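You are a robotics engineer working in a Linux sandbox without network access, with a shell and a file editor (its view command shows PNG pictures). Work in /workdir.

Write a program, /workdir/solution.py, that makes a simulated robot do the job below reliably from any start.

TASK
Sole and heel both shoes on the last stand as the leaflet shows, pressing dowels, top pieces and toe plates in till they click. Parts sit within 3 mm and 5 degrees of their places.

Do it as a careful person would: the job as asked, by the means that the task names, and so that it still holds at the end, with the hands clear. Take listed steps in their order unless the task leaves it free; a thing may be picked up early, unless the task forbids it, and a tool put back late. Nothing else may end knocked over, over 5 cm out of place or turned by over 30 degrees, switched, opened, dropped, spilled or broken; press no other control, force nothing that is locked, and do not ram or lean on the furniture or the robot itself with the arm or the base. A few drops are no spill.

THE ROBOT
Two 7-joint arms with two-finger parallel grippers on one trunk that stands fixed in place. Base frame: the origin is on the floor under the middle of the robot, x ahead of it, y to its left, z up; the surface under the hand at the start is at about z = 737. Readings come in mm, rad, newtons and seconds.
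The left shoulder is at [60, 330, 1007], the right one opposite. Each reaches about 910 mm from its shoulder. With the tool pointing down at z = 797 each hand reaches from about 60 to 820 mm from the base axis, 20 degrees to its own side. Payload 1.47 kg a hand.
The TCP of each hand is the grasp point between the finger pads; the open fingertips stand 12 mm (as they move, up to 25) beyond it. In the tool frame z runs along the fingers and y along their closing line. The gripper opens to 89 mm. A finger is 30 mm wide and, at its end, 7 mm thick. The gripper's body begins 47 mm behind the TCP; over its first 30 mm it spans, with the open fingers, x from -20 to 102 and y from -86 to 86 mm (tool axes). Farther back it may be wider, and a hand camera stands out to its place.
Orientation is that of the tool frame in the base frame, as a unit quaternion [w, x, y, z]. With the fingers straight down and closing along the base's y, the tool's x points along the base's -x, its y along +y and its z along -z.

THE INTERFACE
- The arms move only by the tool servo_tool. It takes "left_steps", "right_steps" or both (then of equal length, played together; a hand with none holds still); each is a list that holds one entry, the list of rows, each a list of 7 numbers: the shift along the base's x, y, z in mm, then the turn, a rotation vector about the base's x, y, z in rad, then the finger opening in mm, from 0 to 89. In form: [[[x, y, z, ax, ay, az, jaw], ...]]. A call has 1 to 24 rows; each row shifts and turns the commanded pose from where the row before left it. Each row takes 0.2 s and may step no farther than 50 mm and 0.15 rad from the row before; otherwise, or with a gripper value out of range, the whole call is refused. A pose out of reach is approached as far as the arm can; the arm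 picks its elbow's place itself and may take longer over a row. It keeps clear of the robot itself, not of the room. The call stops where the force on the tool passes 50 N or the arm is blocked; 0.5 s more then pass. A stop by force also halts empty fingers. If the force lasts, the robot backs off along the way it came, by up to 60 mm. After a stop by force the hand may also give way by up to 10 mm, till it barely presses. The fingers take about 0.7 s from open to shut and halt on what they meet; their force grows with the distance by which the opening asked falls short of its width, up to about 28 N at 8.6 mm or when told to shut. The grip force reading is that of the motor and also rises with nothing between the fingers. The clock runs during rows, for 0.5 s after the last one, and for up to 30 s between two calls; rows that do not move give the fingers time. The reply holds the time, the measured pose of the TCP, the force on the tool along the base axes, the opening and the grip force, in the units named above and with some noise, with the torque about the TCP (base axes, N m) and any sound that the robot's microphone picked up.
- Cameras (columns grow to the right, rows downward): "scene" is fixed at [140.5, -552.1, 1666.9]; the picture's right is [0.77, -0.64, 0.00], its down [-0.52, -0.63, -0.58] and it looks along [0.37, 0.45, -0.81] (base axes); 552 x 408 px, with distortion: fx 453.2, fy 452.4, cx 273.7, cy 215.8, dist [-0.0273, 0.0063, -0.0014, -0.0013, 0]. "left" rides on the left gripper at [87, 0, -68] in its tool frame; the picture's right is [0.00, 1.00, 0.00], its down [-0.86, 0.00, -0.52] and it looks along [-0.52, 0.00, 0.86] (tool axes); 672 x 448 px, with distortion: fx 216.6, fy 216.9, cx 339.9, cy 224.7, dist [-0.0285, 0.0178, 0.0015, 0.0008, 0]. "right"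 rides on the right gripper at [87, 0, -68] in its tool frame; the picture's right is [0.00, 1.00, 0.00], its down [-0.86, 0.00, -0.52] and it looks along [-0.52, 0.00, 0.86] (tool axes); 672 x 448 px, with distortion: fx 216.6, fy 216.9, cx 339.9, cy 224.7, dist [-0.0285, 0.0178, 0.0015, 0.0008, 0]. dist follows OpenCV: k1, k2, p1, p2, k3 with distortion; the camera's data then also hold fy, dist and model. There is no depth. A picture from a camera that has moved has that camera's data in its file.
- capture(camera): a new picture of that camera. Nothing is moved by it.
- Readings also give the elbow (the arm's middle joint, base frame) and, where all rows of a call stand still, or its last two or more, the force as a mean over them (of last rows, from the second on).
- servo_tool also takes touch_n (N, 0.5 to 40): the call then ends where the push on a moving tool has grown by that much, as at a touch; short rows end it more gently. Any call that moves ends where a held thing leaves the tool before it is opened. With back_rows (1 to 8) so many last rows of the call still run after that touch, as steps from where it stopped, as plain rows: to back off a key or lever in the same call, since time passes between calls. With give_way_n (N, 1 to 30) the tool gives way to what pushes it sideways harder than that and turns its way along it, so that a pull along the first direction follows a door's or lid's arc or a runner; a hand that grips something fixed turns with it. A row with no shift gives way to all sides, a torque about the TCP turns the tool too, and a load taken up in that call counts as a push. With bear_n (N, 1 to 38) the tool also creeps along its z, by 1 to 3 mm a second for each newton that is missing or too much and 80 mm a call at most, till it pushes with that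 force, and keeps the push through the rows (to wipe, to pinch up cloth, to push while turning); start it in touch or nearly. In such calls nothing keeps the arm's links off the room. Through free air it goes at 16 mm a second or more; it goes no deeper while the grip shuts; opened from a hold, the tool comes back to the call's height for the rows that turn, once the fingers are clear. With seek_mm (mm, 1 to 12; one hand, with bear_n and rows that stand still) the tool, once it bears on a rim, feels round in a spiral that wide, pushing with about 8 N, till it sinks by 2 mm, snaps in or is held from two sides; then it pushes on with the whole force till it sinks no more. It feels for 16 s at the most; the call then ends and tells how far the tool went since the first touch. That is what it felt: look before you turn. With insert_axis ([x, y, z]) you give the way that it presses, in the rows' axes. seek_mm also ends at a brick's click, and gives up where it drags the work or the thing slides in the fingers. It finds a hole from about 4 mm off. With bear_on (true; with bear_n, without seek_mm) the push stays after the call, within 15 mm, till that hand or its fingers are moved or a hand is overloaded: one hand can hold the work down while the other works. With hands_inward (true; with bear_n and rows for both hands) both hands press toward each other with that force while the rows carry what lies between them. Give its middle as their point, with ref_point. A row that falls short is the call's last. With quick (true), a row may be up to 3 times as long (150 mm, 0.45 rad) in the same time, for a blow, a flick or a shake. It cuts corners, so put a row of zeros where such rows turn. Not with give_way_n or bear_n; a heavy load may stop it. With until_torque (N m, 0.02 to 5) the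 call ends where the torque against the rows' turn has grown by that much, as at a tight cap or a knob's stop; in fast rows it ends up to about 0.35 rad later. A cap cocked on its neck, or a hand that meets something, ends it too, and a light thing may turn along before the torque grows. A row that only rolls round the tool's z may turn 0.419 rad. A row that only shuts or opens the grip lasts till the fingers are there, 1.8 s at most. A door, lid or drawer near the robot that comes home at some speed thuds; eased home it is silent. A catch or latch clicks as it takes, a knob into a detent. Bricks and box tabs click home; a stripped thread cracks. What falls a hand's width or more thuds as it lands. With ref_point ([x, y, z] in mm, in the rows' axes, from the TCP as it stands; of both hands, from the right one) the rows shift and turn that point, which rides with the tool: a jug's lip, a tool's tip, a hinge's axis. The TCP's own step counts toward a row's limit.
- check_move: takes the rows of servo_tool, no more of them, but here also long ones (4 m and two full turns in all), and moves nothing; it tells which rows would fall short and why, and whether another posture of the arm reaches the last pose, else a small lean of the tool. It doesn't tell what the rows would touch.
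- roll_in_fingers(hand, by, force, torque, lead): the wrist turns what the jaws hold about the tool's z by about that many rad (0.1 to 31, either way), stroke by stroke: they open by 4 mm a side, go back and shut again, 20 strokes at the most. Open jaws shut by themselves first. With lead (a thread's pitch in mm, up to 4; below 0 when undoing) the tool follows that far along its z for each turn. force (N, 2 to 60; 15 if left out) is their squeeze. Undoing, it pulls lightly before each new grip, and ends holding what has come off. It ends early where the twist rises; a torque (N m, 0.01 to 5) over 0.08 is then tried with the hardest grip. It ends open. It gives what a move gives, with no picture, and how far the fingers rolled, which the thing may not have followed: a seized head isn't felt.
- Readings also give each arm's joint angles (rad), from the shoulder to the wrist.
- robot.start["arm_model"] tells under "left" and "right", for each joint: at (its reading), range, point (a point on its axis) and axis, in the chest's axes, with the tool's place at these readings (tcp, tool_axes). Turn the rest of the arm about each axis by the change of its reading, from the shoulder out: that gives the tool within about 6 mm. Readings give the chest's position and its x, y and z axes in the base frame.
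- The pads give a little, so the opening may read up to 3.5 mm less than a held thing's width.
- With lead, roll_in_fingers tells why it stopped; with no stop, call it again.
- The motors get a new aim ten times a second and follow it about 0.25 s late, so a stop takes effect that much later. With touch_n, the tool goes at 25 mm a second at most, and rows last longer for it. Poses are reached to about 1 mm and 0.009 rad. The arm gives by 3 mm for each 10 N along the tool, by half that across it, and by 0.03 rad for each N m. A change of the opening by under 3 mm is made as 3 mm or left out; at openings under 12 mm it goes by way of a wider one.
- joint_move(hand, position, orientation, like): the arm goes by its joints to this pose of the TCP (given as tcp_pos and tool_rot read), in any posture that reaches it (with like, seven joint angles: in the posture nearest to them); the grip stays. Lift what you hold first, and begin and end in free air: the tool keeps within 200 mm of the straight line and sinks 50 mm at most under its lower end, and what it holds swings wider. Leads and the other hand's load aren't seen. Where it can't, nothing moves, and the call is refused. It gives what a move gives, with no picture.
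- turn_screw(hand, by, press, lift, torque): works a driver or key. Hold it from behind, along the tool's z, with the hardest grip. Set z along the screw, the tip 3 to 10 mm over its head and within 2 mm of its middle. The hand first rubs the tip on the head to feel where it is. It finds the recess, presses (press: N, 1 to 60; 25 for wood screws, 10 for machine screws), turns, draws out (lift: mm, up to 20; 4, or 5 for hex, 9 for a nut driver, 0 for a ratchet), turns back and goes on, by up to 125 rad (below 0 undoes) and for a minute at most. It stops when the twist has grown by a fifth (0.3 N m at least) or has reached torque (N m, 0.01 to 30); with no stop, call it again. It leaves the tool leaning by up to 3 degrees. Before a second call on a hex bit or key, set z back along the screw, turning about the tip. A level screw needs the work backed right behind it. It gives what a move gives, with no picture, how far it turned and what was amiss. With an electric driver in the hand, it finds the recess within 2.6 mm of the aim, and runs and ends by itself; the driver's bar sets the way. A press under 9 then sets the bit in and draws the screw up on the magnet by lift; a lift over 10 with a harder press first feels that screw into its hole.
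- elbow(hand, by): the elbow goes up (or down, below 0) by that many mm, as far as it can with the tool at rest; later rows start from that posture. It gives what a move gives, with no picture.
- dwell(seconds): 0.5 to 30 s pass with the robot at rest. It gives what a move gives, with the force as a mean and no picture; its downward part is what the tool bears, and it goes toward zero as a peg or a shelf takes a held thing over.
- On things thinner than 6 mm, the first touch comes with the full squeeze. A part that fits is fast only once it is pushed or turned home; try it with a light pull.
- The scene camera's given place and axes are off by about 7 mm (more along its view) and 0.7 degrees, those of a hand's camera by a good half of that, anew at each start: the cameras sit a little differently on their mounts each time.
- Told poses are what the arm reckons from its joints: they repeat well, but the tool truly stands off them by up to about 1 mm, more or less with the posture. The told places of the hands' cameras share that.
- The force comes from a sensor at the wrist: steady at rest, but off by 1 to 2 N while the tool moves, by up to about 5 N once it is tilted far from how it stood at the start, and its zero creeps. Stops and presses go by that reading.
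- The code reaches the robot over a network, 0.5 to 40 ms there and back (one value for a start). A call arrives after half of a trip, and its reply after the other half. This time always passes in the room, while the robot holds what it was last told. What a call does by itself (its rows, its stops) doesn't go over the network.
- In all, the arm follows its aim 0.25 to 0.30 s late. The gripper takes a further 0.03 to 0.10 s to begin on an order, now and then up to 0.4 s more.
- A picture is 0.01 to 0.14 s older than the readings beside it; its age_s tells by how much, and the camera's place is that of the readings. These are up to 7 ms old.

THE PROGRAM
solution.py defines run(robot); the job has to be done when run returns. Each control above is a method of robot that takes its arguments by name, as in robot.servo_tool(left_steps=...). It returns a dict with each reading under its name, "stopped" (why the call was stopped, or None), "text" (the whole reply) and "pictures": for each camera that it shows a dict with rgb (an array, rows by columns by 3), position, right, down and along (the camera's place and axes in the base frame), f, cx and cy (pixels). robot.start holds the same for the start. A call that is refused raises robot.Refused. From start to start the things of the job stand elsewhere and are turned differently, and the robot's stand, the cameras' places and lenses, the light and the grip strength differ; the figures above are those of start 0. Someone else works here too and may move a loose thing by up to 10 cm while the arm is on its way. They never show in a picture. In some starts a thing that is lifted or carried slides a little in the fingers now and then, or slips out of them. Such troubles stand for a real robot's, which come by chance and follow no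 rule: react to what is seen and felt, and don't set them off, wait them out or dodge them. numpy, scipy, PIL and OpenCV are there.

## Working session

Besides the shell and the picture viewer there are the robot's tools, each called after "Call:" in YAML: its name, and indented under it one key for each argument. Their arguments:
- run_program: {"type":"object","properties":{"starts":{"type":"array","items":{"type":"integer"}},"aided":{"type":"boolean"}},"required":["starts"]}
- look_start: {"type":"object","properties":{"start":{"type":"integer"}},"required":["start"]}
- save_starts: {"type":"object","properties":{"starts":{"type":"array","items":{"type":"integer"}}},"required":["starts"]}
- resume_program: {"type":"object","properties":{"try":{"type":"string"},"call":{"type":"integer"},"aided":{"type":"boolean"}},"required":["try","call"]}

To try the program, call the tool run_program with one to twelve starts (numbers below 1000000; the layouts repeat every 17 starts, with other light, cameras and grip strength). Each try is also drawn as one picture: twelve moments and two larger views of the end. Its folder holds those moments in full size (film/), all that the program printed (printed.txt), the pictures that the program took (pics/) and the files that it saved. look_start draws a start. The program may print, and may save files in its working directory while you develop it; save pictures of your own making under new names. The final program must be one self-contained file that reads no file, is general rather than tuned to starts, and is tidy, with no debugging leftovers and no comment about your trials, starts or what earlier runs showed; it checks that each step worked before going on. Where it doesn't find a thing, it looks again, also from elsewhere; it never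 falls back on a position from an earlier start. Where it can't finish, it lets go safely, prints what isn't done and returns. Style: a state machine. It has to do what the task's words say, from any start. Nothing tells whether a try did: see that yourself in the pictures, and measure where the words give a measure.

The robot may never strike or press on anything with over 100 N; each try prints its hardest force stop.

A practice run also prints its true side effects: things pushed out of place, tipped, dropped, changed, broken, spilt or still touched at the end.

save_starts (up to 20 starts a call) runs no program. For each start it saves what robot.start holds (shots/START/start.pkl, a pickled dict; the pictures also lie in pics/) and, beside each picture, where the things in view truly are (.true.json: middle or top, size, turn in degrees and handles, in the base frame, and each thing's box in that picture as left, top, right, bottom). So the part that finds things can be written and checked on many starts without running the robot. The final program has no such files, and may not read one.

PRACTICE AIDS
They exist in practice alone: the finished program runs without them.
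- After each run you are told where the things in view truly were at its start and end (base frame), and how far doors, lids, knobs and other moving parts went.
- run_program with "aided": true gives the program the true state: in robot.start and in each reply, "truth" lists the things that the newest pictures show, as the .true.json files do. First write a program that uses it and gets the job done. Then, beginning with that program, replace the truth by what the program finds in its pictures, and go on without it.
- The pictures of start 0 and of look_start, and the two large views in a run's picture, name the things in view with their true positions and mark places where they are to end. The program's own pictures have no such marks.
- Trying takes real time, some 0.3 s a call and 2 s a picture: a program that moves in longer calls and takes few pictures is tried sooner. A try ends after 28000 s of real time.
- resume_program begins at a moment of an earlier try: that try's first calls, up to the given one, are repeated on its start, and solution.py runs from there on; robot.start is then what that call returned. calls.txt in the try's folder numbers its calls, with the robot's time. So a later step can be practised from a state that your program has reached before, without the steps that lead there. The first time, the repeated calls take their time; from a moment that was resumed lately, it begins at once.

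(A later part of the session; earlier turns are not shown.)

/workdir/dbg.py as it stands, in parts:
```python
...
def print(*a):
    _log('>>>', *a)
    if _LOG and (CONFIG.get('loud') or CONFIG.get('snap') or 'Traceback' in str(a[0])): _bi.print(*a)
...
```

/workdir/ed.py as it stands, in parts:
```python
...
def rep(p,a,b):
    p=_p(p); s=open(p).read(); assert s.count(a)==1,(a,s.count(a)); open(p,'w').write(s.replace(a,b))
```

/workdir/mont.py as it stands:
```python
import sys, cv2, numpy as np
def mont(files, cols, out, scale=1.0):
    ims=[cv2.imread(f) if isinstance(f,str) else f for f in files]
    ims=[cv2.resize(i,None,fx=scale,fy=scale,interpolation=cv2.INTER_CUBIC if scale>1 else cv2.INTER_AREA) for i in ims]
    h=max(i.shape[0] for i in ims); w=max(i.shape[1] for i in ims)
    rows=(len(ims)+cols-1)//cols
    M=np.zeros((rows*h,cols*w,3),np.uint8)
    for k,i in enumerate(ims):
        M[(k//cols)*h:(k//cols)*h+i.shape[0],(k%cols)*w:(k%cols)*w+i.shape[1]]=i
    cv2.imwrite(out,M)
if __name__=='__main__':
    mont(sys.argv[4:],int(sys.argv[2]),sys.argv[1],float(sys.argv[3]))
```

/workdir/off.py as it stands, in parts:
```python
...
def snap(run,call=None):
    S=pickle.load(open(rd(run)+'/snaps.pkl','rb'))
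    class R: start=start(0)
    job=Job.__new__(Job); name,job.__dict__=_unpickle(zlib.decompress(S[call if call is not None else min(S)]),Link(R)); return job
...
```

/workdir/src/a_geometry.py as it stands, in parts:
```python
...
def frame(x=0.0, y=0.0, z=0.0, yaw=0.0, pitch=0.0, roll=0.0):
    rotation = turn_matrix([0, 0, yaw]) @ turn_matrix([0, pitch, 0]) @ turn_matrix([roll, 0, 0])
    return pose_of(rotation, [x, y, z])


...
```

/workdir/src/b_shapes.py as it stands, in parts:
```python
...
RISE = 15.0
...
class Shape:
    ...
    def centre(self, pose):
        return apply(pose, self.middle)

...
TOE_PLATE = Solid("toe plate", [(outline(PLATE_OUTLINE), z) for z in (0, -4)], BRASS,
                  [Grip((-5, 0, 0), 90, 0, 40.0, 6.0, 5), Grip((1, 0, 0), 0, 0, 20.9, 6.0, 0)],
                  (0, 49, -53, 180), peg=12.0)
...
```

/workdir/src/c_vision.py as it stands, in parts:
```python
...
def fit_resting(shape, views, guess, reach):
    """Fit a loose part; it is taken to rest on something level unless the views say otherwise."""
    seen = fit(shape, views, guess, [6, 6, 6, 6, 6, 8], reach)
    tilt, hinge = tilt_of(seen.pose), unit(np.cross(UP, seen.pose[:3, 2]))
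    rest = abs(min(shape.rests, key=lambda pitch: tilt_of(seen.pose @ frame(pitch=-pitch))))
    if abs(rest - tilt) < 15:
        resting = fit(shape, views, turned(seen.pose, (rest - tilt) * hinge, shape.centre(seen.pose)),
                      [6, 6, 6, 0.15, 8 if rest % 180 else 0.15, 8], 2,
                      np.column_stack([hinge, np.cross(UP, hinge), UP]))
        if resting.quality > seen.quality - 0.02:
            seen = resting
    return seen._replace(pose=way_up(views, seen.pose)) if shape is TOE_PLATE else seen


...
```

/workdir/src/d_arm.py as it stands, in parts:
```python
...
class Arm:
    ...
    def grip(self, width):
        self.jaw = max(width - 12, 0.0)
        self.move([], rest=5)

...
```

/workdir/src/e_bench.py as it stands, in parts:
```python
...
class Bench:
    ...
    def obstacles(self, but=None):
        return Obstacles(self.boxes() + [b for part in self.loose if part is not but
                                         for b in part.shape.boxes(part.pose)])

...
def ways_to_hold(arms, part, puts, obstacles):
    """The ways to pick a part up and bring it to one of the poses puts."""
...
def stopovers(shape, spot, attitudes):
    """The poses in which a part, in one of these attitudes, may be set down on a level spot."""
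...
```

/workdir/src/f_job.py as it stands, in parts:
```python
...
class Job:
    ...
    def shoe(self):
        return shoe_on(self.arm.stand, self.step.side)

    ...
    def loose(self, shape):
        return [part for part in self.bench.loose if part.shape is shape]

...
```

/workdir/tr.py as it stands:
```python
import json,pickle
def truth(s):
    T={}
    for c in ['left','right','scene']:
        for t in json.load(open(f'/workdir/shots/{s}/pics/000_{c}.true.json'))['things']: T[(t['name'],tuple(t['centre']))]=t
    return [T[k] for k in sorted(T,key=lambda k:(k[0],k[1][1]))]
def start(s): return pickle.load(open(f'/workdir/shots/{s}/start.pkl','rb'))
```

```bash
cd /workdir && cat src/f_job.py
```

```text
# ---------------------------------------------------------------- the job

# A step of the leaflet on one shoe: the part's place in the shoe's axes, how far it slides along
# its z to get there, and whether it has to click.
Step = namedtuple("Step", "side shape place entry clicks")

# Where to look for a missing part: a point in the stand's axes, and the camera's lean from there.
SEARCH_ROUND = [
    ((130, 90, -115), (0, 1.2)), ((130, -90, -115), (0, -1.2)), ((60, 450, -115), (0, 0)),
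    ((60, -450, -115), (0, 0)), ((300, 130, -115), (0, 0)), ((260, -200, -115), (0, 0)),
    ((-40, 200, -115), (0, 0)), ((-40, -200, -115), (0, 0)), ((270, 420, -115), (0, 0)),
    ((220, -450, -115), (0, 0)), ((-40, 0, -115), (-0.4, 0)), ((210, 0, -115), (0.7, 0)),
    ((100, 0, 12), (0, 0)), ((130, 280, -110), (0, 0)), ((110, -280, -110), (0, 0))]
MOST_SETBACKS = 9                         # in any one step
PUSHES = (14, 26, 38, 42, 45, 48, 48)


def leaflet_steps():
    """Every step, on both shoes before the next; the shoes take turns to be first."""

    def stages(side):
        toe = frame(TOE_HOLE[0], MIRROR[side] * TOE_HOLE[1], RISE + 9)
        return [[Step(side, SHANK, frame(87, 0, rise(87), pitch=-SLOPE), 3.5, False)],
                [Step(side, CORKS[side], frame(z=RISE), 4.0, False)],
                [Step(side, DOWEL, frame(x, 0, 7), 13.0, True) for x in DOWEL_HOLES],
                [Step(side, SOLES[side], frame(z=5), 27.0, False)],
                [Step(side, DARK_LIFT, frame(z=11), 22.0, False)],
                [Step(side, PALE_LIFT, frame(z=17), 16.0, False)],
                [Step(side, DARK_LIFT, frame(z=23), 10.0, False)],
                [Step(side, TOP_PIECE, frame(z=32), 4.5, True)],
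                [Step(side, TOE_PLATE, toe, 12.0, True)]]

    steps = []
    for number, (right, left) in enumerate(zip(stages("right"), stages("left"))):
        steps += left + right if number % 2 else right + left
    return steps


class Job:
    """The state machine: each state is a method that returns the next state."""

    def __init__(self, robot):
        self.link = Link(robot)
        self.arms = {side: Arm(self.link, side) for side in ("left", "right")}
        self.steps = leaflet_steps()
        self.bench = self.arm = self.hold = None
        self.held = None                  # the pose of the part in the tool's axes
        self.place = None                 # where it is to be inserted, in the shoe's axes
        self.target = None                # the same in the base frame, as last seen
        self.failures = []                # the hold of each setback in this step
        self.visited = []                 # the eye points from which its part has been looked for
        self.presses = 0

    def run(self, state):
        while state:
            try:
                state = state()
            except Setback as setback:
                print("Setback:", setback)
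                state = self.recover

    # -- helpers

    @property
    def step(self):
        return self.steps[0]

    @property
    def part(self):
        return self.hold.part

    @property
    def shoe(self):
        return shoe_on(self.arm.stand, self.step.side)

    @property
    def normal(self):
        return (self.shoe @ self.step.place)[:3, 2]

    @property
    def soled(self):
        return any(part.shape is SOLES[self.step.side] for part in self.bench.fitted)

    def loose(self, shape):
        return [part for part in self.bench.loose if part.shape is shape]

    def missing(self):
        """The shapes of which fewer are known than needed."""
        needed = [step.shape for step in self.steps]
        return [shape for shape in dict.fromkeys(needed) if len(self.loose(shape)) < needed.count(shape)]

    def holding(self):
        return self.held is not None and abs(self.arm.opening - self.hold.grip.width + 1) < 4.5

    def times_failed(self, hold):
        return sum((other.arm, other.grip, other.manner[:2]) == (hold.arm, hold.grip, hold.manner[:2])
                   for other in self.failures if other)

    def travel(self, goal, arm=None, step=32.0):
        arm = arm or self.arm
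        carrying = arm is self.arm and self.held is not None
        load = apply(self.held, self.part.shape.cloud[::3]) if carrying else None
        obstacles = self.bench.obstacles(self.part if carrying else None)
        for _ in range(3):
            arm.aim = arm.tool
            stopped = arm.move(route(arm, goal, obstacles, load), step, rest=1)
            push = arm.reading("contact_force")
            if norm(push) > 8:
                arm.move([shifted(arm.tool, 15 * unit(push))])
                raise Setback("the hand has met something")
            if stopped and "fell short" not in stopped:
                raise Setback(stopped)
            if arm.miss(goal) < 8:
                return
        raise Setback("the arm does not get there")

    def park(self, arm):
        self.travel(frame(*arm.shoulder[:2] + [310, 0], self.bench.level + 290) @ DOWN, arm)
        arm.raise_elbow()

    def use(self, arm):
        if self.arm not in (None, arm):
            self.park(self.arm)
        self.arm = arm

    def look(self):
        return self.arm.look(self.bench.fixtures())

    def scan(self, point, distance, direction=UP):
        """Two views of a point from either side of a direction, or none where the arm can't."""
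        arm = self.arm
        aside = unit(np.cross(UP, point - arm.shoulder + 1e4 * direction))
        tools = [viewpoint(arm, point, point + distance * unit(direction + way * aside),
                           self.bench.obstacles()) for way in (-0.25, 0.25)]
        if any(tool is None for tool in tools):
            return []
        arm.jaw, views = WIDE_OPEN, []
        for tool in sorted(tools, key=lambda t: norm(t[:3, 3] - arm.tool[:3, 3])):
            self.travel(tool)
            views.append(self.look())
        return views

    def next_lookout(self):
        """The point and the eye of the next look for the step's part: leads first, then a round."""
        bench, shape = self.bench, self.step.shape
        leads = ((lead.point, lead.point + lead.distance * open_side(lead.point, bench.fixtures()))
                 for lead in bench.leads if lead.shape is shape
                 and all(norm(lead.point - part.centre) > 25 for part in self.loose(shape)))
        rounds = (apply(bench.stand, [point, point + distance * unit(np.r_[lean, 1.0])])
                  for distance in (230, 300) for point, lean in SEARCH_ROUND)
        for point, eye in itertools.chain(leads, rounds):
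            if all(norm(eye - other) > 45 for other in self.visited):
                return point, eye
        return None

    def seen_shoe(self, view, pose):
        """The shoe's pose as a view shows it, in which the part is at the given pose."""
        side, soled = self.step.side, self.soled
        view.hide([apply(pose, self.part.shape.cloud)])
        mark, offset = (SOLES[side], frame(z=5)) if soled else (SHOES[side], frame())
        seen = fit(mark, [view], self.shoe @ offset, [1, 1, 0.6, 0.2, 0.2, 1 if soled else 0.3], 3)
        return seen.pose @ inverse(offset) if seen.quality > 0.75 and seen.seen > 0.2 else self.shoe

    def lose_part(self):
        """Forget where the part is, and look for it first where it may have fallen."""
        bench, part = self.bench, self.part
        if self.held is not None:
            part.pose, self.held = self.arm.tool @ self.held, None
        high, low = np.r_[part.centre[:2], bench.stand[2, 3] + 15], np.r_[part.centre[:2], bench.level + 12]
        leads = [Lead(part.shape, low, 200), Lead(part.shape, low, 290)]
        if part.centre[2] > high[2] - 30 and bench.fixtures().distance(high[None]) < 60:
            leads.insert(0, Lead(part.shape, high, 170))
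        bench.loose.remove(part)
        bench.leads, self.visited = leads + bench.leads, []

    def let_go(self):
        self.part.pose, self.held = self.arm.tool @ self.held, None
        self.arm.let_go(self.hold.opening)
        self.arm.draw_back(self.hold.grip.bite + 16)

    def lay_down(self, pose):
        """Bring the part over a pose, lower it till it touches, and let it go."""
        arm, goal = self.arm, pose @ inverse(self.held)
        self.travel(arm.within_reach(shifted(goal, 30 * UP)))
        arm.settle(shifted(goal, 20 * UP), touch_n=4)
        arm.move([shifted(goal, -8 * UP)], step=1.5, touch_n=4)
        self.let_go()

    # -- states

    def find_stand(self):
        """Find the shoes in the hand cameras' pictures; where they don't show, look from elsewhere."""
        sightings = []
        for arm in self.arms.values():
            if self.failures:
                shift = [220 + 25 * len(self.failures), 130 * MIRROR[arm.side], 80]
                arm.move(arm.sweep(arm.tool, shifted(DOWN, arm.shoulder + shift)), rest=1)
            view = arm.look()
            plane = frame(550, 0, arm.shoulder[2] - 140)
            sightings += [fit(STAND, [view], guess, [20, 20, 15, 0.7, 0.7, 8], 14)
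                          for guess in sheet_guesses(STAND, view, plane, 330, np.arange(0, 360, 6), 2)]
        best = max(sightings, key=lambda s: s.quality, default=None)
        if best is None or best.quality < 0.65:
            raise Setback("the shoes are not in sight")
        self.bench = Bench(frame(*best.pose[:3, 3], yaw_of(best.pose)))
        self.arm = self.arms["right"]
        return self.calibrate

    def calibrate(self):
        """Look at the shoes from four sides and touch one, to learn how the camera truly sits."""
        arm = next(arm for arm in self.arms.values() if arm.stand is None)
        self.use(arm)
        stand, sightings = self.bench.stand, []
        bearing = np.degrees(np.arctan2(*(stand[:3, 3] - arm.shoulder)[1::-1]))
        arm.jaw = WIDE_OPEN
        for x, y, twist, pitch in ((20, 80, 100, 0), (160, 60, 0, -25), (90, 0, -100, -20), (20, -10, 0, 0)):
            point = apply(shoe_on(stand, arm.side), (x, MIRROR[arm.side] * y, 0))
            tool = frame(yaw=bearing + MIRROR[arm.side] * twist, pitch=pitch) @ DOWN
            self.travel(arm.within_reach(shifted(tool, point - apply(tool, (10, 0, 125)))))
            view = arm.look()
            seen = fit(STAND, [view], stand, [15, 15, 15, 1, 1, 3], 16)
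            seen = fit(STAND, [view], seen.pose, [15, 15, 15, 1, 1, 3], 5)
            if seen.quality > 0.7:
                sightings.append((view, find_edges(view, STAND, seen.pose, 2)))
        if len(sightings) < 3:
            raise Setback("the shoes are not seen well enough")
        arm.fix, stand = calibrate(sightings, arm.fix, stand, None)
        self.bench.stand = stand
        arm.jaw = 0.0
        touch = frame(*apply(shoe_on(stand, arm.side), (15, 0, tip_reach(0))), bearing) @ DOWN
        self.travel(shifted(touch, 9 * UP))
        touched = arm.move([shifted(touch, -8 * UP)], step=1.2, touch_n=3)
        felt = arm.tool[2, 3] - tip_reach(0)
        arm.draw_back(40)
        if not touched:
            raise Setback("the shoe is not felt where it is seen")
        arm.fix, arm.stand = calibrate(sightings, arm.fix, stand, felt)
        self.bench.stand = arm.stand
        return self.survey

    def survey(self):
        """Find the leaflet, the mat and the parts on this arm's side."""
        side, bench = self.arm.side, self.bench
        point = apply(bench.stand, (120, -MIRROR[side] * 290, RAIL_HEIGHT - SHOE_HEIGHT))
        views = self.scan(point, 310)
        if views:
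            bench.note_leaflet(views)
            bench.note_parts({shape for shape, _ in mat_places(side)} - {DOWEL}, views, point, 330)
            bench.note_mat(side)
            bench.note_parts([DOWEL, TOE_PLATE], views, point, 330)
        return self.find

    def find(self):
        if any(arm.stand is None for arm in self.arms.values()):
            return self.calibrate
        if self.step.shape in self.missing() and self.next_lookout():
            return self.search
        return self.plan if self.loose(self.step.shape) else self.give_up

    def search(self):
        point, eye = self.next_lookout()
        self.visited.append(eye)
        self.use(min(self.arms.values(), key=lambda arm: norm(eye - arm.shoulder)))
        views = self.scan(point, norm(eye - point), unit(eye - point))
        if views:
            self.bench.note_parts(self.missing(), views, point, 200)
        return self.find

    def plan(self):
        """Choose a part and a way to hold it: straight to its place, or else by way of a stopover."""
        step, shape, bench = self.step, self.step.shape, self.bench
        parts = self.loose(shape)
        parts = [part for part in parts if part.centre[2] > bench.level + 80] or parts
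        lift = (min(step.entry, 7) - 1) * self.normal
        entry = shifted(self.shoe @ step.place, lift)
        ball = self.shoe @ frame(160, 0, RISE + 5 * self.soled)
        goals = [(0, [entry], True)]
        if shape is TOE_PLATE:
            goals += [(120, stopovers(shape, ball, [frame(pitch=pitch) for pitch in (49, 62, 75)]), False),
                      (200, [entry @ frame(yaw=yaw) for yaw in range(45, 360, 45)], True),
                      (300, stopovers(shape, ball, [frame(pitch=180)]), False)]
        elif shape is not DOWEL and shape not in SOLES.values():
            goals += [(200, stopovers(shape, ball, [frame()]), False)]
        best, self.hold = np.inf, None
        for detour, puts, inserts in goals:
            for part in parts if detour < best else []:
                for hold in ways_to_hold(self.arms.values(), part, puts, bench.obstacles(part)):
                    cost = detour + hold.cost + 40 * self.times_failed(hold)
                    if cost < best:
                        best, self.hold = cost, hold
                        self.place = inverse(self.shoe) @ shifted(hold.put, -lift) if inserts else None
        if self.hold is None:
            for part in parts:
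                bench.loose.remove(part)
                bench.leads.insert(0, Lead(shape, part.centre, 170))
            self.visited = []
            raise Setback(f"there is no way to take the {shape.name}")
        self.part.pose = self.hold.pick
        self.use(self.hold.arm)
        return self.approach

    def approach(self):
        """Look at the part from beside its grip and from just over it."""
        arm, hold, part = self.arm, self.hold, self.part
        arm.jaw = hold.opening
        lookouts = [arm.within_reach(part.pose @ hold.tool @ frame(*shift)) for shift in (
            (-45, 55, -55), (-45, -55, -55), (0, 55, -70), (0, -55, -70), (-60, 0, -90), (0, 0, -70))]
        self.travel(max(lookouts, key=lambda tool: (
            arm.strain(tool) < np.inf, min(10, clearance(arm, tool, arm.jaw, self.bench.obstacles())))))
        arm.raise_elbow()
        views = [self.look()]
        seen = fit(part.shape, views, part.pose, [5, 5, 2, 1, 1, 8], 5)
        if seen.quality > 0.6:
            self.travel(arm.within_reach(seen.pose @ hold.tool @ frame(z=-hold.grip.bite - 14)), step=14)
            views.append(self.look())
            seen = fit_resting(part.shape, views, seen.pose, 3)
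        if seen.quality <= 0.6 or angle_between(seen.pose[:3, 2], part.pose[:3, 2]) > 30:
            self.lose_part()
            raise Setback(f"the {part.shape.name} is not where it was")
        part.pose = seen.pose
        self.hold = hold._replace(pick=seen.pose)
        return self.grasp

    def grasp(self):
        arm, hold = self.arm, self.hold
        arm.settle(hold.pick @ hold.tool, touch_n=5)
        self.held = inverse(arm.tool) @ hold.pick
        self.held[1, 3] = inverse(hold.tool)[1, 3]
        arm.grip(hold.grip.width)
        if self.holding():
            arm.move([shifted(arm.tool, 30 * UP)], step=8)
        if not self.holding():
            raise Setback("the grip has missed")
        return self.carry

    def carry(self):
        if self.place is None:
            return self.stop_over
        over = shifted(self.shoe @ self.place, (self.step.entry + 16) * self.normal)
        self.travel(self.arm.within_reach(over @ inverse(self.held)))
        return self.align

    def stop_over(self):
        """Set the part down, to take it afresh."""
        self.lay_down(self.hold.put)
        self.lose_part()
        self.hold = None
        return self.recover

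    def align(self):
        """See how the part sits in the fingers and where its place is, in one picture."""
        arm, shape = self.arm, self.part.shape
        view = self.look()
        if not self.holding():
            raise Setback(f"the {shape.name} has left the fingers")
        if shape is not DOWEL:
            pose, axes = arm.tool @ self.held, arm.tool[:3, :3]
            firm = fit(shape, [view], pose, [0.15, 0.05, 0.15, 0.2, 0.2, 0.6], 1.5, axes)
            slid = fit(shape, [view], pose, [4, 0.3, 1.5, 1, 6, 3], 7, axes)
            seen = firm if firm.quality > slid.quality - 0.12 else slid
            if seen is slid: print("slid", shape.centre(slid.pose) - shape.centre(pose), turn_vector(slid.pose @ inverse(pose)))  # DEBUG
            if seen.quality < 0.5:
                raise Setback(f"the {shape.name} sits badly in the fingers")
            self.held = inverse(arm.tool) @ seen.pose
        self.target = self.seen_shoe(view, arm.tool @ self.held) @ self.place
        return self.insert

    def insert(self):
        """Lower the part into its place; feel round for the hole where it stays on the rim."""
        arm, step, normal = self.arm, self.step, self.normal
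        goal = self.target @ inverse(self.held)
        enough = 0.6 * step.entry if step.clicks else 3.0

        def short():
            return (arm.tool - goal)[:3, 3] @ normal

        self.link.clicks = self.presses = 0
        arm.settle(shifted(goal, (step.entry + 2.5) * normal), touch_n=6)
        arm.move([shifted(goal, (step.entry - 5) * normal)], step=1, touch_n=4)
        pegged = step.entry > 4
        for _ in range(2):
            if pegged and short() > enough:
                arm.move([shifted(goal, -3 * normal)], step=2, touch_n=8)
        if pegged and short() > enough and self.holding():
            print("seek", round(short(), 1))  # DEBUG
            arm.move([], rest=3, bear_n=10, seek_mm=5, insert_axis=(-normal).tolist())
            arm.bear(1)
        print("short", self.part.shape.name, round(short(), 1))  # DEBUG
        if not self.holding() or short() > (0.75 * step.entry if pegged else step.entry + 4):
            arm.draw_back(step.entry + 10)
            raise Setback(f"the {step.shape.name} does not go in")
        if step.clicks and self.hold.grip.bite < step.shape.thick:
            arm.push_till_click(PUSHES[:3])
            print("held push", self.link.clicks, arm.load, round(short(), 1))  # DEBUG
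        return self.release

    def release(self):
        self.let_go()
        return self.press if self.part.shape is DOWEL else self.inspect

    def inspect(self):
        """See where the part has come to lie; one that lies far off is taken up again."""
        part, shape = self.part, self.part.shape
        if shape is TOE_PLATE:
            views = self.scan(part.centre, 150) or [self.look()]
            seen = max((fit(shape, views, self.target @ frame(z=1, yaw=yaw), [2, 2, 2, 0.3, 0.3, 10], 4)
                        for yaw in (0, -15, 15)), key=lambda s: s.quality)
        else:
            views = [self.look()]
            seen = fit(shape, views, self.target, [3, 3, 2, 0.3, 0.3, 4], 5)
        self.target = shape.twin_near(self.seen_shoe(views[-1], seen.pose) @ self.step.place, seen.pose)
        print("seen", round(seen.quality, 2), shape.centre(seen.pose) - shape.centre(self.target), turn_vector(seen.pose @ inverse(self.target)))  # DEBUG
        if seen.quality < 0.5 and not self.link.clicks:
            self.lose_part()
            raise Setback(f"the {shape.name} is not in its place")
        part.pose = seen.pose
        askew = abs(yaw_of(inverse(self.target) @ seen.pose))
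        if shape is TOE_PLATE and askew > 2.0 + 0.3 * len(self.failures):
            self.hold = None
            raise Setback(f"the {shape.name} sits askew")
        return self.press

    def press(self):
        """Press the part home with the fingertips, and feel how high it stands."""
        arm, part, hold, clicks = self.arm, self.part, self.hold, self.step.clicks
        spread = 0.0 if clicks else max(hold.grip.width - 18, 0)
        home = self.target @ tool_on(part.shape, hold.grip._replace(width=spread, bite=0.1), hold.manner)

        def height():
            return (arm.tool - home)[:3, 3] @ self.normal

        arm.jaw = spread
        if arm.miss(home) > 35:
            self.travel(arm.within_reach(shifted(home, 18 * UP)))
        arm.move([shifted(home, 14 * UP)], rest=4)
        arm.aim = blend(arm.aim, arm.tool, 0.8)
        arm.move([shifted(home, -6 * UP)], step=2, touch_n=4)
        print("before", round(height(), 1))  # DEBUG
        if clicks and height() > -2:
            arm.push_till_click(PUSHES)
            if arm.load: print("pressed", self.link.clicks, arm.load, round(height(), 1))  # DEBUG
        elif height() > 1.2:
            dragged = self.target @ inverse(part.pose) @ arm.tool
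            dragged = shifted(dragged, (arm.tool - dragged)[2, 3] * UP)
            spiral = [shifted(dragged, apply(frame(yaw=yaw), (1.5 + yaw / 340, 0, 0))) for yaw in range(0, 720, 45)]
            arm.load = 3 + 4 * self.presses
            arm.move([dragged, *spiral, dragged], step=3, bear_n=arm.load, insert_axis=[0, 0, -1])
            print("rubbed", round(height(), 1))  # DEBUG
        felt = height()
        arm.draw_back(14)
        if (self.link.clicks and felt < 2.2) if clicks else felt < 1.2:
            return self.next_step
        self.presses += 1
        if felt < -2:
            self.lose_part()
        if felt < -2 or self.presses > 2:
            raise Setback(f"the {part.shape.name} does not go home")
        arm.jaw = hold.opening
        arm.move([arm.within_reach(shifted(home, 22 * UP))], rest=3)
        return self.press if part.shape is DOWEL else self.inspect

    def next_step(self):
        self.part.pose = self.shoe @ self.step.place
        self.bench.loose.remove(self.part)
        self.bench.fitted.append(self.part)
        self.steps.pop(0)
        self.hold, self.failures, self.visited = None, [], []
        return self.find if self.steps else self.finish

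    def recover(self):
        """Go on from where a setback has left things."""
        self.failures.append(self.hold)
        if len(self.failures) > MOST_SETBACKS:
            return self.give_up
        if self.holding():
            if self.times_failed(self.hold) % 2 == 0:
                self.hold, self.place = self.hold._replace(put=self.hold.pick), None
            return self.carry
        if self.held is not None:
            self.let_go()
            self.lose_part()
        self.hold = None
        return self.find if self.bench else self.find_stand

    def give_up(self):
        print("Not done:", ", ".join(f"{step.shape.name} ({step.side} shoe)" for step in self.steps))
        if self.holding():
            with contextlib.suppress(Setback):
                self.lay_down(self.hold.pick)
        if self.holding():
            with contextlib.suppress(Setback):
                self.arm.aim = self.arm.tool
                self.arm.move([shifted(self.arm.tool, -200 * UP)], step=4, touch_n=4)
                self.let_go()
        return self.finish

    def finish(self):
        with contextlib.suppress(Setback):
            if self.arm:
                self.park(self.arm)
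        return None


def run(robot):
    job = Job(robot)
    job.run(job.find_stand)
```

```bash
cd /workdir && cat build.py ed.py sm.py lg.py off.py t16.py x4.py; ls; nproc; free -g
```

```text
"""build.py clean | build.py "dict(...)" [run call] [extra.py]"""
import sys,glob,pickle,base64
src=''.join(open(f).read() for f in sorted(glob.glob('/workdir/src/*.py')))
if sys.argv[1]!='clean':
    cfg=eval(sys.argv[1]); rest=sys.argv[2:]; extra=''
    if rest and rest[-1].endswith('.py'): extra=open(rest.pop()).read()
    if rest:
        S=pickle.load(open(glob.glob(f'/workdir/runs/{rest[0]}*/snaps.pkl')[0],'rb')); cfg['call']=int(rest[1]); cfg['snap']=base64.b64encode(S[cfg['call']]).decode()
    src+=f'\nCONFIG={cfg!r}\n'+open('/workdir/dbg.py').read()+extra
if sys.argv[1]=='clean': src=''.join(l for l in src.splitlines(True) if not l.rstrip().endswith('# DEBUG'))
compile(src,'solution.py','exec'); open('/workdir/solution.py','w').write(src); print(len(src.splitlines()),'lines')
def _p(p): return {'a':'src/a_geometry.py','b':'src/b_shapes.py','c':'src/c_vision.py','d':'src/d_arm.py','e':'src/e_bench.py','f':'src/f_job.py'}.get(p,p)
def sub(p,a,b,new):
    p=_p(p); s=open(p).read(); i=s.index(a); j=s.index(b,i+1) if b else len(s); open(p,'w').write(s[:i]+new+s[j:])
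def rep(p,a,b):
    p=_p(p); s=open(p).read(); assert s.count(a)==1,(a,s.count(a)); open(p,'w').write(s.replace(a,b))
#!/usr/bin/env python3
# sm.py run[/start] [-a]: one line per step; without -a only the steps with something to note
import sys,re,glob
pat=sys.argv[1].replace('/','_start'); ALL='-a' in sys.argv
for d in sorted(glob.glob('/workdir/runs/'+pat) or glob.glob('/workdir/runs/'+pat+'_*'),key=lambda d:int(d.split('start')[-1])):
    steps={}; cur=None; last=''
    for l in open(d+'/log.txt'):
        m=re.match(r'== (\w+) \[(\d+)\] (.*) call (\d+)',l)
        if m:
            cur=steps.setdefault(int(m[2]),[m[3].replace(' right',' R').replace(' left',' L')+' #'+m[4]+':'])
            if m[1] in('search','give_up','put_down','set_aside'): cur.append(m[1].upper()[:6])
        elif l.startswith('>>> calls'): last=l[4:].strip()
        elif l.startswith('>>>') and cur is not None:
            t=re.sub(r'\s+',' ',l[4:].strip()).replace('[ ','[').replace(' ]',']'); t=re.sub(r'^short [a-z ]+','sh ',t); t=re.sub(r'(\d\.\d)\d(?=[ \]])',r'\1',t) if not t.startswith('seen') else t[:10]+re.sub(r'(\d\.\d)\d',r'\1',t[10:])
            t=re.sub(r'stopped in row \d+ \(\w+ hand\): ','',t)
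            cur.append(t[:70])
        elif re.match(r'\w+Error',l): cur.append(l.strip())
        elif 'thud' in l: cur.append('THUD')
    n=int(d.split('start')[-1]); print('#',d.split('/')[-1],f'L{n%17}',last,'steps',max(steps))
    for k,v in steps.items():
        t=' | '.join(v); t=re.sub(r'(SEARCH \| ){2,}',lambda m:f'SEARCHx{m[0].count("S")} | ',t)
        if ALL or re.search(r'SEARCHx|Setback|NOT|GIVE|Error|THUD|seek|rubbed|slid|HOLD|pressed 0',t): print(' ',k,t[:int(sys.argv[-1]) if sys.argv[-1].isdigit() and len(sys.argv)>2 else 420])
#!/usr/bin/env python3
# lg.py run/start 'from regex' 'to regex' [width] : compact slice of a log
import sys,re,glob
d=(glob.glob('/workdir/runs/'+sys.argv[1].replace('/','_start')) or glob.glob(f'/workdir/runs/{sys.argv[1]}*'))[0]
on=False; w=int(sys.argv[4]) if len(sys.argv)>4 else 190
for l in open(d+'/log.txt'):
    if on and re.search(sys.argv[3],l): break
    if not on and re.search(sys.argv[2],l): on=True
    if not on: continue
    if not (len(sys.argv)>5 and 'q' in sys.argv[5]): l=re.sub(r' q567 \[[^]]*\]','',l)
    l=re.sub(r"'stops so far': '[^']*',? ?",'',l)
    l=re.sub(r"'stopped in row[^']*': (\"[^\"]*\"|'[^']*'),? ?",'',l)
    l=re.sub(r'stopped in row (\d+) \(\w+ hand\): the force on the tool changed by as m\w*',r'TOUCH\1',l)
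    l=re.sub(r'stopped in row (\d+) \(\w+ hand\):',r'STOP\1',l)
    l=re.sub(r"\{'touch_n': (\d+)\}",r'T\1',l); l=l.replace('{}','').replace('np.float64','')
    l=re.sub(r'Grip\(at=.*?width=([\d.]+).*?\)',r'w\1',l)
    l=re.sub(r'\s+',' ',l).replace('[ ','[').replace(' ]',']').replace(', ',' ').strip()
    if l.startswith('view'): continue
    print(l[:w])
import glob,time,sys,pickle,zlib
OFFLINE=True; CONFIG={}
for f in sorted(glob.glob('/workdir/src/*.py')): exec(compile(open(f).read(),f,'exec'))
exec(compile(open('/workdir/dbg.py').read(),'dbg.py','exec'))
from tr import *
from mont import mont
SH=_SHAPES; ps=_ps; ST=_S; rawfit=_fit
def rd(run): return (glob.glob(f'/workdir/runs/{run}') or glob.glob('/workdir/runs/'+run.replace('/','_start')) or glob.glob(f'/workdir/runs/{run}*'))[0]
def view(run,n):
    d=pickle.load(open(f'{rd(run)}/view_{int(n):03d}.pkl','rb')); p=d['picture']; p['rgb']=cv2.imdecode(p['png'],1)[:,:,::-1]
    o=None
    if d['obstacles']: o=Obstacles.__new__(Obstacles); o.__dict__=d['obstacles']
    v=View(p,d['fix'],d['grey'],d['tool'],d['opening'],o); v.n=int(n); v.truth=d.get('truth'); return v
def snap(run,call=None):
    S=pickle.load(open(rd(run)+'/snaps.pkl','rb'))
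    class R: start=start(0)
    job=Job.__new__(Job); name,job.__dict__=_unpickle(zlib.decompress(S[call if call is not None else min(S)]),Link(R)); return job
def draw(im,v,shape,pose,c=(0,255,0),sc=1,o=(0,0)):
    P=apply(pose,shape.contour(v,pose)[0])
    for p,s in zip(v.project(P),v.shows(P)): cv2.circle(im,tuple(((p+.5-o)*sc-.5).round().astype(int)),0 if sc<2 else 1,c if s else (0,0,255),-1)
def image(v,sc=1): return cv2.resize(np.ascontiguousarray(v.rgb[:,:,::-1].astype(np.uint8)),None,fx=sc,fy=sc,interpolation=cv2.INTER_CUBIC if sc>1 else cv2.INTER_AREA)
if __name__=='__main__':
    # off.py cols scale run:n ...   (suffix - for no overlay)
    cols,sc=int(sys.argv[1]),float(sys.argv[2]); ims=[]
    for a in sys.argv[3:]:
        if ':' in a: run,a=a.split(':')
        v=view(run,a.rstrip('-')); im=image(v,sc)
        if not a.endswith('-'):
            for k,ns,pose in pickle.load(open(rd(run)+'/fits.pkl','rb')):
                if v.n in ns: draw(im,v,SH[k],pose,(0,255,0),sc)
        cv2.putText(im,f'{run}:{a}',(5,20),0,0.6,(0,255,255),2); ims.append(im)
    mont(ims,cols,'/workdir/v/a.png')
from off import *
import re
ST['quiet']=1; CONFIG['thr']=0.55
import off
def go(run,names=('toe plate','dowel'),lim=99):
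    call=0; S=sorted(pickle.load(open(rd(run)+'/snaps.pkl','rb'))); k=0
    for l in open(rd(run)+'/log.txt'):
        m=re.search(r'call (\d+)',l)
        if m: call=int(m[1])
        m=re.match(r'  locate (.*) v\[(\d+), (\d+)\]',l)
        if m and m[1] in names:
            k+=1
            if k>lim: break
            b=snap(run,min(s for s in S+[S[-1]] if s>=min(call,S[-1]))).bench; sh=TOE_PLATE if 'toe' in m[1] else DOWEL
            b.loose=[p for p in b.loose if not isinstance(p.shape,Solid)]
            V=[view(run,m[2]),view(run,m[3])]
            for v in V: v.obstacles=b.obstacles()
            t=time.time(); R=off._locate(b,sh,V,(V[0].pose[:3,3]+V[1].pose[:3,3])/2,330)
            print(run,m[1][:3],m[2],f'{time.time()-t:.1f}s',*[f'({p.centre[0]:.0f},{p.centre[1]:.0f},{p.centre[2]-b.level:.0f} t{tilt_of(p.pose):.0f} q{p.q[0]:.2f} c{cover(sh,V,p.pose):.2f} s{p.q[1]:.1f})' for p in R])
if __name__=='__main__':
    go('019/2',lim=19); CONFIG['old']=1
    for r in ('013/0','013/1','013/2','013/3','013/6'): go(r,lim=4)
def tt(self,name,tag):
    v=self.look()
    print(tag,self.arm.tool[:3,3],self.arm.reading('contact_force'),self.arm.opening,[(t['centre'],t['yaw'],t['tilt'],t['foot_top_z']) for t in _S.get('truth',[]) if name in t['name'] and norm(np.array(t['centre'])-self.arm.tool[:3,3])<90])
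def ramp(arm,to,by):
    n=int(abs(to-arm.jaw)/by)+1
    rows=[[0,0,0,0,0,0,float(j)] for j in np.linspace(arm.jaw,to,n+1)[1:]]; arm.jaw=to
    arm.link.call('servo_tool',**{arm.side+'_steps':[rows+rows[-1:]]})
def probe(self, f):
    arm=self.arm
    f(self); tt(self,'top','inserted')
    for j in (56,60,64,68,77):
        arm.set_jaw(j); tt(self,'top',f'jaw {j}')
    for k in range(2):
        arm.set_jaw(52); tt(self,'top','shut')
        arm.set_jaw(77); tt(self,'top','opened')
    arm.set_jaw(52); tt(self,'top','shut')
    for F in (14,26,38):
        arm.bear(F); tt(self,'top',f'bear {F} {self.link.clicks}')
        if self.link.clicks: break
    arm.set_jaw(77); tt(self,'top','opened')
ba.py
build.py
c1.py
crop.py
dbg.py
ed.py
ex1.py
ex2.py
ex3.py
geo.py
lg.py
lib0.py
m0.py
m1.py
m1b.py
m2.py
m3.py
mont.py
off.py
parts.pkl
pics
runs
shoe11.pkl
shoe6.pkl
shots
show.py
sm.py
solution.py
src
src_v1
src_v2
start0
t1.py
t10.py
t11.py
t12.py
t13.py
t14.py
t15.py
t16.py
t2.py
t3.py
t4.py
t5.py
t6.py
t7.py
t8.py
t9.py
tr.py
v
x1.py
x2.py
x3.py
x4.py
x5.py
z.py
2
               total        used        free      shared  buff/cache   available
Mem:               3           0           3           0           0           3
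Swap:              0           0           0
```

```bash
cd /workdir && cat dbg.py; ls runs; du -sh runs; df -h . | tail -1
```

```text
# ================= development only =================
import pickle as _pk, time as _time, os as _os, traceback as _tb, builtins as _bi, io as _io, base64 as _b64, zlib as _zl
np.set_printoptions(precision=2, suppress=True, linewidth=220)
_LOG = open('log.txt', 'w') if not globals().get('OFFLINE') else None
def _log(*a):
    if _LOG: _bi.print(*a, file=_LOG); _LOG.flush()
    else: _bi.print(*a)
def print(*a):
    _log('>>>', *a)
    if _LOG and (CONFIG.get('loud') or CONFIG.get('snap') or 'Traceback' in str(a[0])): _bi.print(*a)
_S = dict(calls=0, pics=0, quiet=0, t0=_time.time(), snap=0)
_SHAPES = {f'{k}': v for k, v in list(globals().items()) if isinstance(v, Shape)}
_SHAPES.update({f'SHOE_{k}': v for k, v in SHOES.items()}); _SHAPES.update({f'SOLE_{k}': v for k, v in SOLES.items()}); _SHAPES.update({f'CORK_{k}': v for k, v in CORKS.items()})
def _ps(p): return f'{p[:3,3]} yaw {yaw_of(p):.1f} tilt {tilt_of(p):.1f}'
_call = Link.call
def _call2(self, control, **a):
    r = _call(self, control, **a); _S['calls'] += 1
    if control == 'capture':
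        _S['pics'] += 1
        if 'truth' in r: _S['truth'] = r['truth']
        return r
    h = a.get('hand') or ('left' if 'left_steps' in a else 'right')
    rows = a.get(h + '_steps', [[]])[0]
    ex = {k: v for k, v in r.items() if not (k.startswith('left_') or k.startswith('right_') or 'joints allow' in k or k in ('stopped', 'text', 'clock', 'chest position', 'chest axes', 'pictures', 'truth'))}
    _log(f'   #{_S["calls"]} t{r["clock"]:.0f} {h[0]} {control if control!="servo_tool" else len(rows)}', np.sum(rows, 0)[:3] if rows else '', f'j{rows[-1][6]:.0f}' if rows else '',
         {k: v for k, v in a.items() if 'steps' not in k and k != 'insert_axis'} or '', '->', r[h + '_tcp_pos'], 'F', r[h + '_contact_force'], 'o', r[h + '_opening'], 'g', r[h + '_grip_force'],
         'q567', np.degrees(r[h + '_joint angles'][4:]).round(), (r['stopped'] or '')[:70], ex or '')
    return r
Link.call = _call2
_view = Arm.view
def _view2(self, picture, obstacles=None):
    v = _view(self, picture, obstacles); v.n = _S['pics']
    if _LOG:
        p = {k: x for k, x in picture.items() if k != 'rgb'}; p['png'] = cv2.imencode('.png', np.ascontiguousarray(picture['rgb'][:, :, ::-1]))[1]
        _pk.dump(dict(picture=p, fix=self.fix, grey=self.grey, tool=self.tool, opening=self.opening, obstacles=obstacles and obstacles.__dict__, truth=_S.get('truth')), open(f'view_{v.n:03d}.pkl', 'wb'))
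        _log(f'   view {v.n} {self.side}')
    return v
Arm.view = _view2
_fit = fit
_FITS = []
def fit(shape, views, guess, slack, *a, **k):
    s = _fit(shape, views, guess, slack, *a, **k)
    if not _S['quiet']:
        _log(f'  fit {shape.name} v{[v.n for v in views]} q{s.quality:.2f} s{s.seen:.2f} {_ps(s.pose)} d', shape.centre(s.pose) - shape.centre(guess), turn_vector(s.pose @ inverse(guess)))
        _FITS.append(([k for k, v in _SHAPES.items() if v is shape][0], [v.n for v in views], s.pose))
    return s
_locate = Bench.locate
def _locate2(self, shape, views, *a, **k):
    _S['quiet'] += 1; t = _time.time()
    try: r = _locate(self, shape, views, *a, **k)
    finally: _S['quiet'] -= 1
    _log(f'  locate {shape.name} v{[v.n for v in views]} {_time.time()-t:.1f}s', *[_ps(p.pose) for p in r])
    for p in r: _FITS.append(([k for k, v in _SHAPES.items() if v is shape][0], [v.n for v in views], p.pose))
    return r
Bench.locate = _locate2
_cal = calibrate
def calibrate(*a):
    f, s = _cal(*a); _log('  calibrate', len(a[0]), f[:3, 3], turn_vector(f), _ps(s), a[3]); return f, s
class _P(_pk.Pickler):
    def persistent_id(s, o):
        if isinstance(o, Shape): return ('shape', [k for k, v in _SHAPES.items() if v is o][0])
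        if isinstance(o, Link): return ('link', '')
        if isinstance(o, View): return ('none', '')
        if isinstance(o, type) and globals().get(o.__name__) is o: return ('class', o.__name__)
class _OldHold:
    def __new__(c, *a): return object.__new__(c)
def _unpickle(data, link):
    class U(_pk.Unpickler):
        def persistent_load(s, p): return dict(shape=_SHAPES.get(p[1]), link=link, none=None)[p[0]] if p[0] != 'class' else _OldHold if p[1] == 'Hold' and CONFIG.get('old') else globals()[p[1]]
    return U(_io.BytesIO(data)).load()
def _wrap(name):
    f = getattr(Job, name)
    def g(self):
        _log(f'== {name} [{20-len(self.steps)}]', self.steps and f'{self.step.shape.name} {self.step.side}', f'call {_S["calls"]} real {_time.time()-_S["t0"]:.0f}')
        if _LOG and name in ('find', 'plan', 'align', 'insert', 'press', 'inspect', 'recover', 'search', 'grasp', 'finish'):
            b = _io.BytesIO(); _P(b).dump((name, self.__dict__)); _SNAPS[_S['calls']] = _zl.compress(b.getvalue())
        if name == 'find' and 20 - len(self.steps) >= CONFIG.get('stop', 99): return None
        if name == 'find' and 20 - len(self.steps) in CONFIG.get('skip', ()):
            self.steps.pop(0); return self.find if self.steps else self.finish
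        if name in CONFIG.get('hook', {}): return globals()[CONFIG['hook'][name]](self, f)
        if name == 'approach':
            h = self.hold; _log(f'  plan {h.arm.side} cost {h.cost:.0f} w{h.grip.width} {tuple(h.manner)} pick {_ps(h.pick@h.tool)} put {_ps(h.put@h.tool)}')
            if h.cost > 90 or self.place is None: print('HOLD', h.arm.side[0], round(h.cost), h.grip.width, tuple(map(int, h.manner)), 'via' if self.place is None else '')
        return f(self)
    g.__name__ = name
    setattr(Job, name, g)
_SNAPS = {}
_names = list(Job.__dict__)
for _n in _names[_names.index('find_stand'):]:
    if not _n.startswith('_'): _wrap(_n)
_run = run
def run(robot):
    try:
        if CONFIG.get('snap'):
            link = Link(robot); job = Job.__new__(Job)
            name, job.__dict__ = _unpickle(_zl.decompress(_b64.b64decode(CONFIG['snap'])), link)
            _S['calls'] = CONFIG['call']
            if not hasattr(job, 'failures'):
                job.failures, job.visited, job.place, job.presses, job.hold = [], [], None, 0, None
                for a in job.arms.values(): a.load = 0
                job.bench.leads = [Lead(*l, 180) for l in job.bench.leads]
            job.run(getattr(job, CONFIG.get('state', name)))
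        else: _run(robot)
    except Exception:
        print(_tb.format_exc())
    finally:
        _pk.dump(_FITS, open('fits.pkl', 'wb')); _pk.dump(_SNAPS, open('snaps.pkl', 'wb'))
        print(f'calls {_S["calls"]} pics {_S["pics"]} real {_time.time()-_S["t0"]:.0f}')
002_start0
003_start0
004_start0
006_start0
007_start0
008_start0
009_start1
009_start10
009_start16
009_start2
009_start3
009_start5
009_start6
009_start8
010_start0
010_start1
010_start2
010_start3
011_start1
012_start0
013_start0
013_start1
013_start2
013_start3
013_start6
014_start0
015_start0
016_start0
017_start0
018_start0
019_start2
964M	runs
/dev/vda        252G  2.5G   79G   4% /
```

```bash
cd /workdir && python3 - <<'E'
from ed import *
rep('c','''    if abs(rest - tilt) < 15:
''','''    doubt = 0.1 if isinstance(shape, Solid) else 0.02
    if abs(rest - tilt) < 30:
''')
rep('c','seen.quality - 0.02:','seen.quality - doubt:')
E
python3 t16.py 2>&1 | cut -c1-220; ./sm.py 019/2 -a 1500
```

```text
>>> 019/2 toe 3 0.7s (718,131,5 t180 q1.07 c0.73 s1.0)
>>> 019/2 toe 7 0.4s (717,131,3 t180 q1.03 c0.66 s1.0)
>>> 019/2 toe 9 0.6s (717,131,4 t180 q1.03 c0.64 s1.0)
>>> 019/2 toe 11 0.7s
>>> 019/2 toe 13 4.8s
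>>> 019/2 toe 15 6.9s
>>> 019/2 toe 17 5.3s
>>> 019/2 toe 19 0.7s (717,132,5 t180 q1.07 c0.75 s1.0)
>>> 019/2 toe 23 1.5s (611,-103,148 t0 q0.99 c0.72 s1.0) (560,22,149 t180 q0.98 c0.74 s1.0)
>>> 019/2 toe 25 1.3s (559,22,148 t0 q0.72 c0.48 s1.0)
>>> 019/2 toe 27 1.1s (561,22,148 t0 q0.68 c0.36 s1.0)
>>> 019/2 toe 29 4.6s
>>> 019/2 toe 31 0.0s
>>> 019/2 toe 33 0.2s
>>> 019/2 toe 35 0.8s
>>> 019/2 toe 37 4.6s
>>> 019/2 toe 39 7.0s
>>> 019/2 toe 41 5.9s
>>> 019/2 toe 43 0.9s (559,22,148 t180 q1.03 c0.74 s1.0)
>>> 013/0 toe 5 0.5s (600,500,15 t0 q1.02 c0.69 s1.0)
>>> 013/0 dow 5 0.9s (629,438,31 t0 q1.09 c0.83 s0.6) (584,442,31 t0 q1.06 c0.79 s0.6) (546,367,28 t0 q0.63 c0.21 s0.7)
>>> 013/0 toe 11 0.8s (608,-422,10 t49 q0.80 c0.30 s1.0)
>>> 013/0 dow 11 3.6s (516,-393,29 t0 q0.89 c0.54 s0.6) (471,-390,29 t0 q0.86 c0.57 s0.6)
>>> 013/1 toe 5 0.6s (490,287,21 t0 q1.06 c0.70 s1.0)
>>> 013/1 dow 5 1.2s (482,514,27 t0 q1.07 c0.79 s0.6) (528,517,26 t0 q1.03 c0.82 s0.6)
>>> 013/1 toe 11 0.9s (362,-416,15 t0 q1.00 c0.60 s0.8)
>>> 013/1 dow 11 3.7s (483,-320,29 t0 q0.93 c0.47 s0.6) (438,-321,29 t0 q0.84 c0.54 s0.6) (651,-368,69 t90 q0.71 c0.26 s0.5) (652,-344,78 t90 q0.67 c0.18 s0.5)
>>> 013/2 toe 5 0.5s (670,56,15 t0 q1.00 c0.69 s0.8)
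>>> 013/2 dow 5 0.8s (551,430,32 t0 q1.08 c0.82 s0.7) (506,423,30 t0 q1.02 c0.76 s0.4)
>>> 013/2 toe 11 0.8s (636,-528,10 t49 q0.89 c0.37 s1.0)
>>> 013/2 dow 11 3.2s (538,-508,29 t0 q0.95 c0.64 s0.6) (583,-501,30 t0 q0.92 c0.56 s0.6) (753,-153,140 t90 q0.62 c0.21 s0.5) (744,-176,138 t90 q0.55 c0.23 s0.5)
>>> 013/3 toe 5 0.5s (622,142,14 t0 q1.06 c0.72 s1.0)
>>> 013/3 dow 5 0.9s (550,507,30 t0 q1.08 c0.82 s0.7) (507,492,29 t0 q1.08 c0.80 s0.6)
>>> 013/3 toe 11 0.5s (444,-496,16 t0 q0.95 c0.53 s1.0)
>>> 013/3 dow 11 3.2s (588,-396,29 t0 q0.94 c0.58 s0.6) (633,-390,30 t0 q0.86 c0.54 s0.7) (758,-350,70 t11 q0.64 c0.17 s0.5)
>>> 013/6 toe 5 0.7s (578,624,8 t0 q0.98 c0.59 s0.7)
>>> 013/6 dow 5 0.8s (668,552,29 t0 q1.09 c0.83 s0.6) (624,545,30 t0 q1.07 c0.80 s0.6)
>>> 013/6 toe 11 0.5s (820,110,6 t0 q0.87 c0.34 s0.5)
>>> 013/6 dow 11 2.9s (735,-308,30 t0 q0.90 c0.46 s0.6) (690,-309,30 t0 q0.84 c0.46 s0.6) (904,-288,69 t90 q0.65 c0.24 s0.5) (900,-260,82 t11 q0.58 c0.24 s0.5)
# 019_start2 L2 calls 753 pics 80 real 1260 steps 19
  19 toe plate L #503: | Setback: the toe plate is not where it was | SEARCH | HOLD l 100 40.0 (1, 0, -40) via | Setback: the toe plate is not where it was | SEARCHx5 | Setback: there is no way to take the toe plate | SEARCHx2 | HOLD l 125 40.0 (1, 180, 48) via | SEARCHx9 | Setback: there is no way to take the toe plate | SEARCHx3 | Setback: there is no way to take the toe plate | SEARCH | HOLD l 50 20.9 (1, 180, 0) via | SEARCHx4 | HOLD l 50 20.9 (1, 180, 0) via | SEARCHx4 | HOLD l 50 20.9 (1, 180, 0) via | SEARCHx4 | HOLD l 50 20.9 (1, 180, 0) via | GIVE_U | Not done: toe plate (left shoe)
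```

```bash
cd /workdir && grep -n "^== plan" runs/019_start2/log.txt | tail -4; cat > t17.py <<'E'
from off import *
import off
job=snap('019/2',int(sys.argv[1])); b=job.bench; sh=TOE_PLATE
part=job.loose(sh)[0]; print(ps(part.pose), part.centre[2]-b.level)
ball=job.shoe@frame(160,0,RISE+5)
for dz in (0,4,8,12):
  for pitch in (49,62,75,-53,-65):
    t=time.time(); H=ways_to_hold(job.arms.values(),part,stopovers(sh,ball@frame(z=dz),[frame(pitch=pitch)]),b.obstacles(part))
    print(dz,pitch,f'{time.time()-t:.1f}s',[(h.arm.side[0],round(h.cost),h.grip.width,tuple(map(int,h.manner))) for h in sorted(H,key=lambda h:h.cost)[:4]])
E

```

```text
228:== plan [19] toe plate left call 626 real 956
289:== plan [19] toe plate left call 663 real 1039
349:== plan [19] toe plate left call 699 real 1117
407:== plan [19] toe plate left call 733 real 1196
```

```bash
cd /workdir && python3 t17.py 663
```

```text
>>> [559.81  21.82 887.3 ] yaw -133.9 tilt 180.0 147.15588094806958
>>> 0 49 0.2s []
>>> 0 62 0.2s []
>>> 0 75 0.2s []
>>> 0 -53 0.2s []
>>> 0 -65 0.2s []
>>> 4 49 0.2s []
>>> 4 62 0.2s []
>>> 4 75 0.2s [('l', 156, 40.0, (1, 180, 56)), ('l', 161, 40.0, (1, 0, -56))]
>>> 4 -53 0.2s []
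>>> 4 -65 0.2s []
>>> 8 49 0.2s []
>>> 8 62 0.2s [('l', 175, 40.0, (1, 180, 56)), ('l', 183, 40.0, (1, 0, -56))]
>>> 8 75 0.2s [('l', 147, 40.0, (1, 180, 40)), ('l', 147, 40.0, (1, 180, 48)), ('l', 154, 40.0, (1, 180, 56)), ('l', 156, 40.0, (1, 0, -48))]
>>> 8 -53 0.2s []
>>> 8 -65 0.2s []
>>> 12 49 0.2s []
>>> 12 62 0.2s [('l', 160, 40.0, (1, 180, 56)), ('l', 169, 40.0, (1, 0, -56))]
>>> 12 75 0.2s [('l', 137, 40.0, (1, 180, 40)), ('l', 147, 40.0, (1, 180, 48)), ('l', 154, 40.0, (1, 180, 56)), ('l', 156, 40.0, (1, 0, -48))]
>>> 12 -53 0.2s []
>>> 12 -65 0.2s []
```

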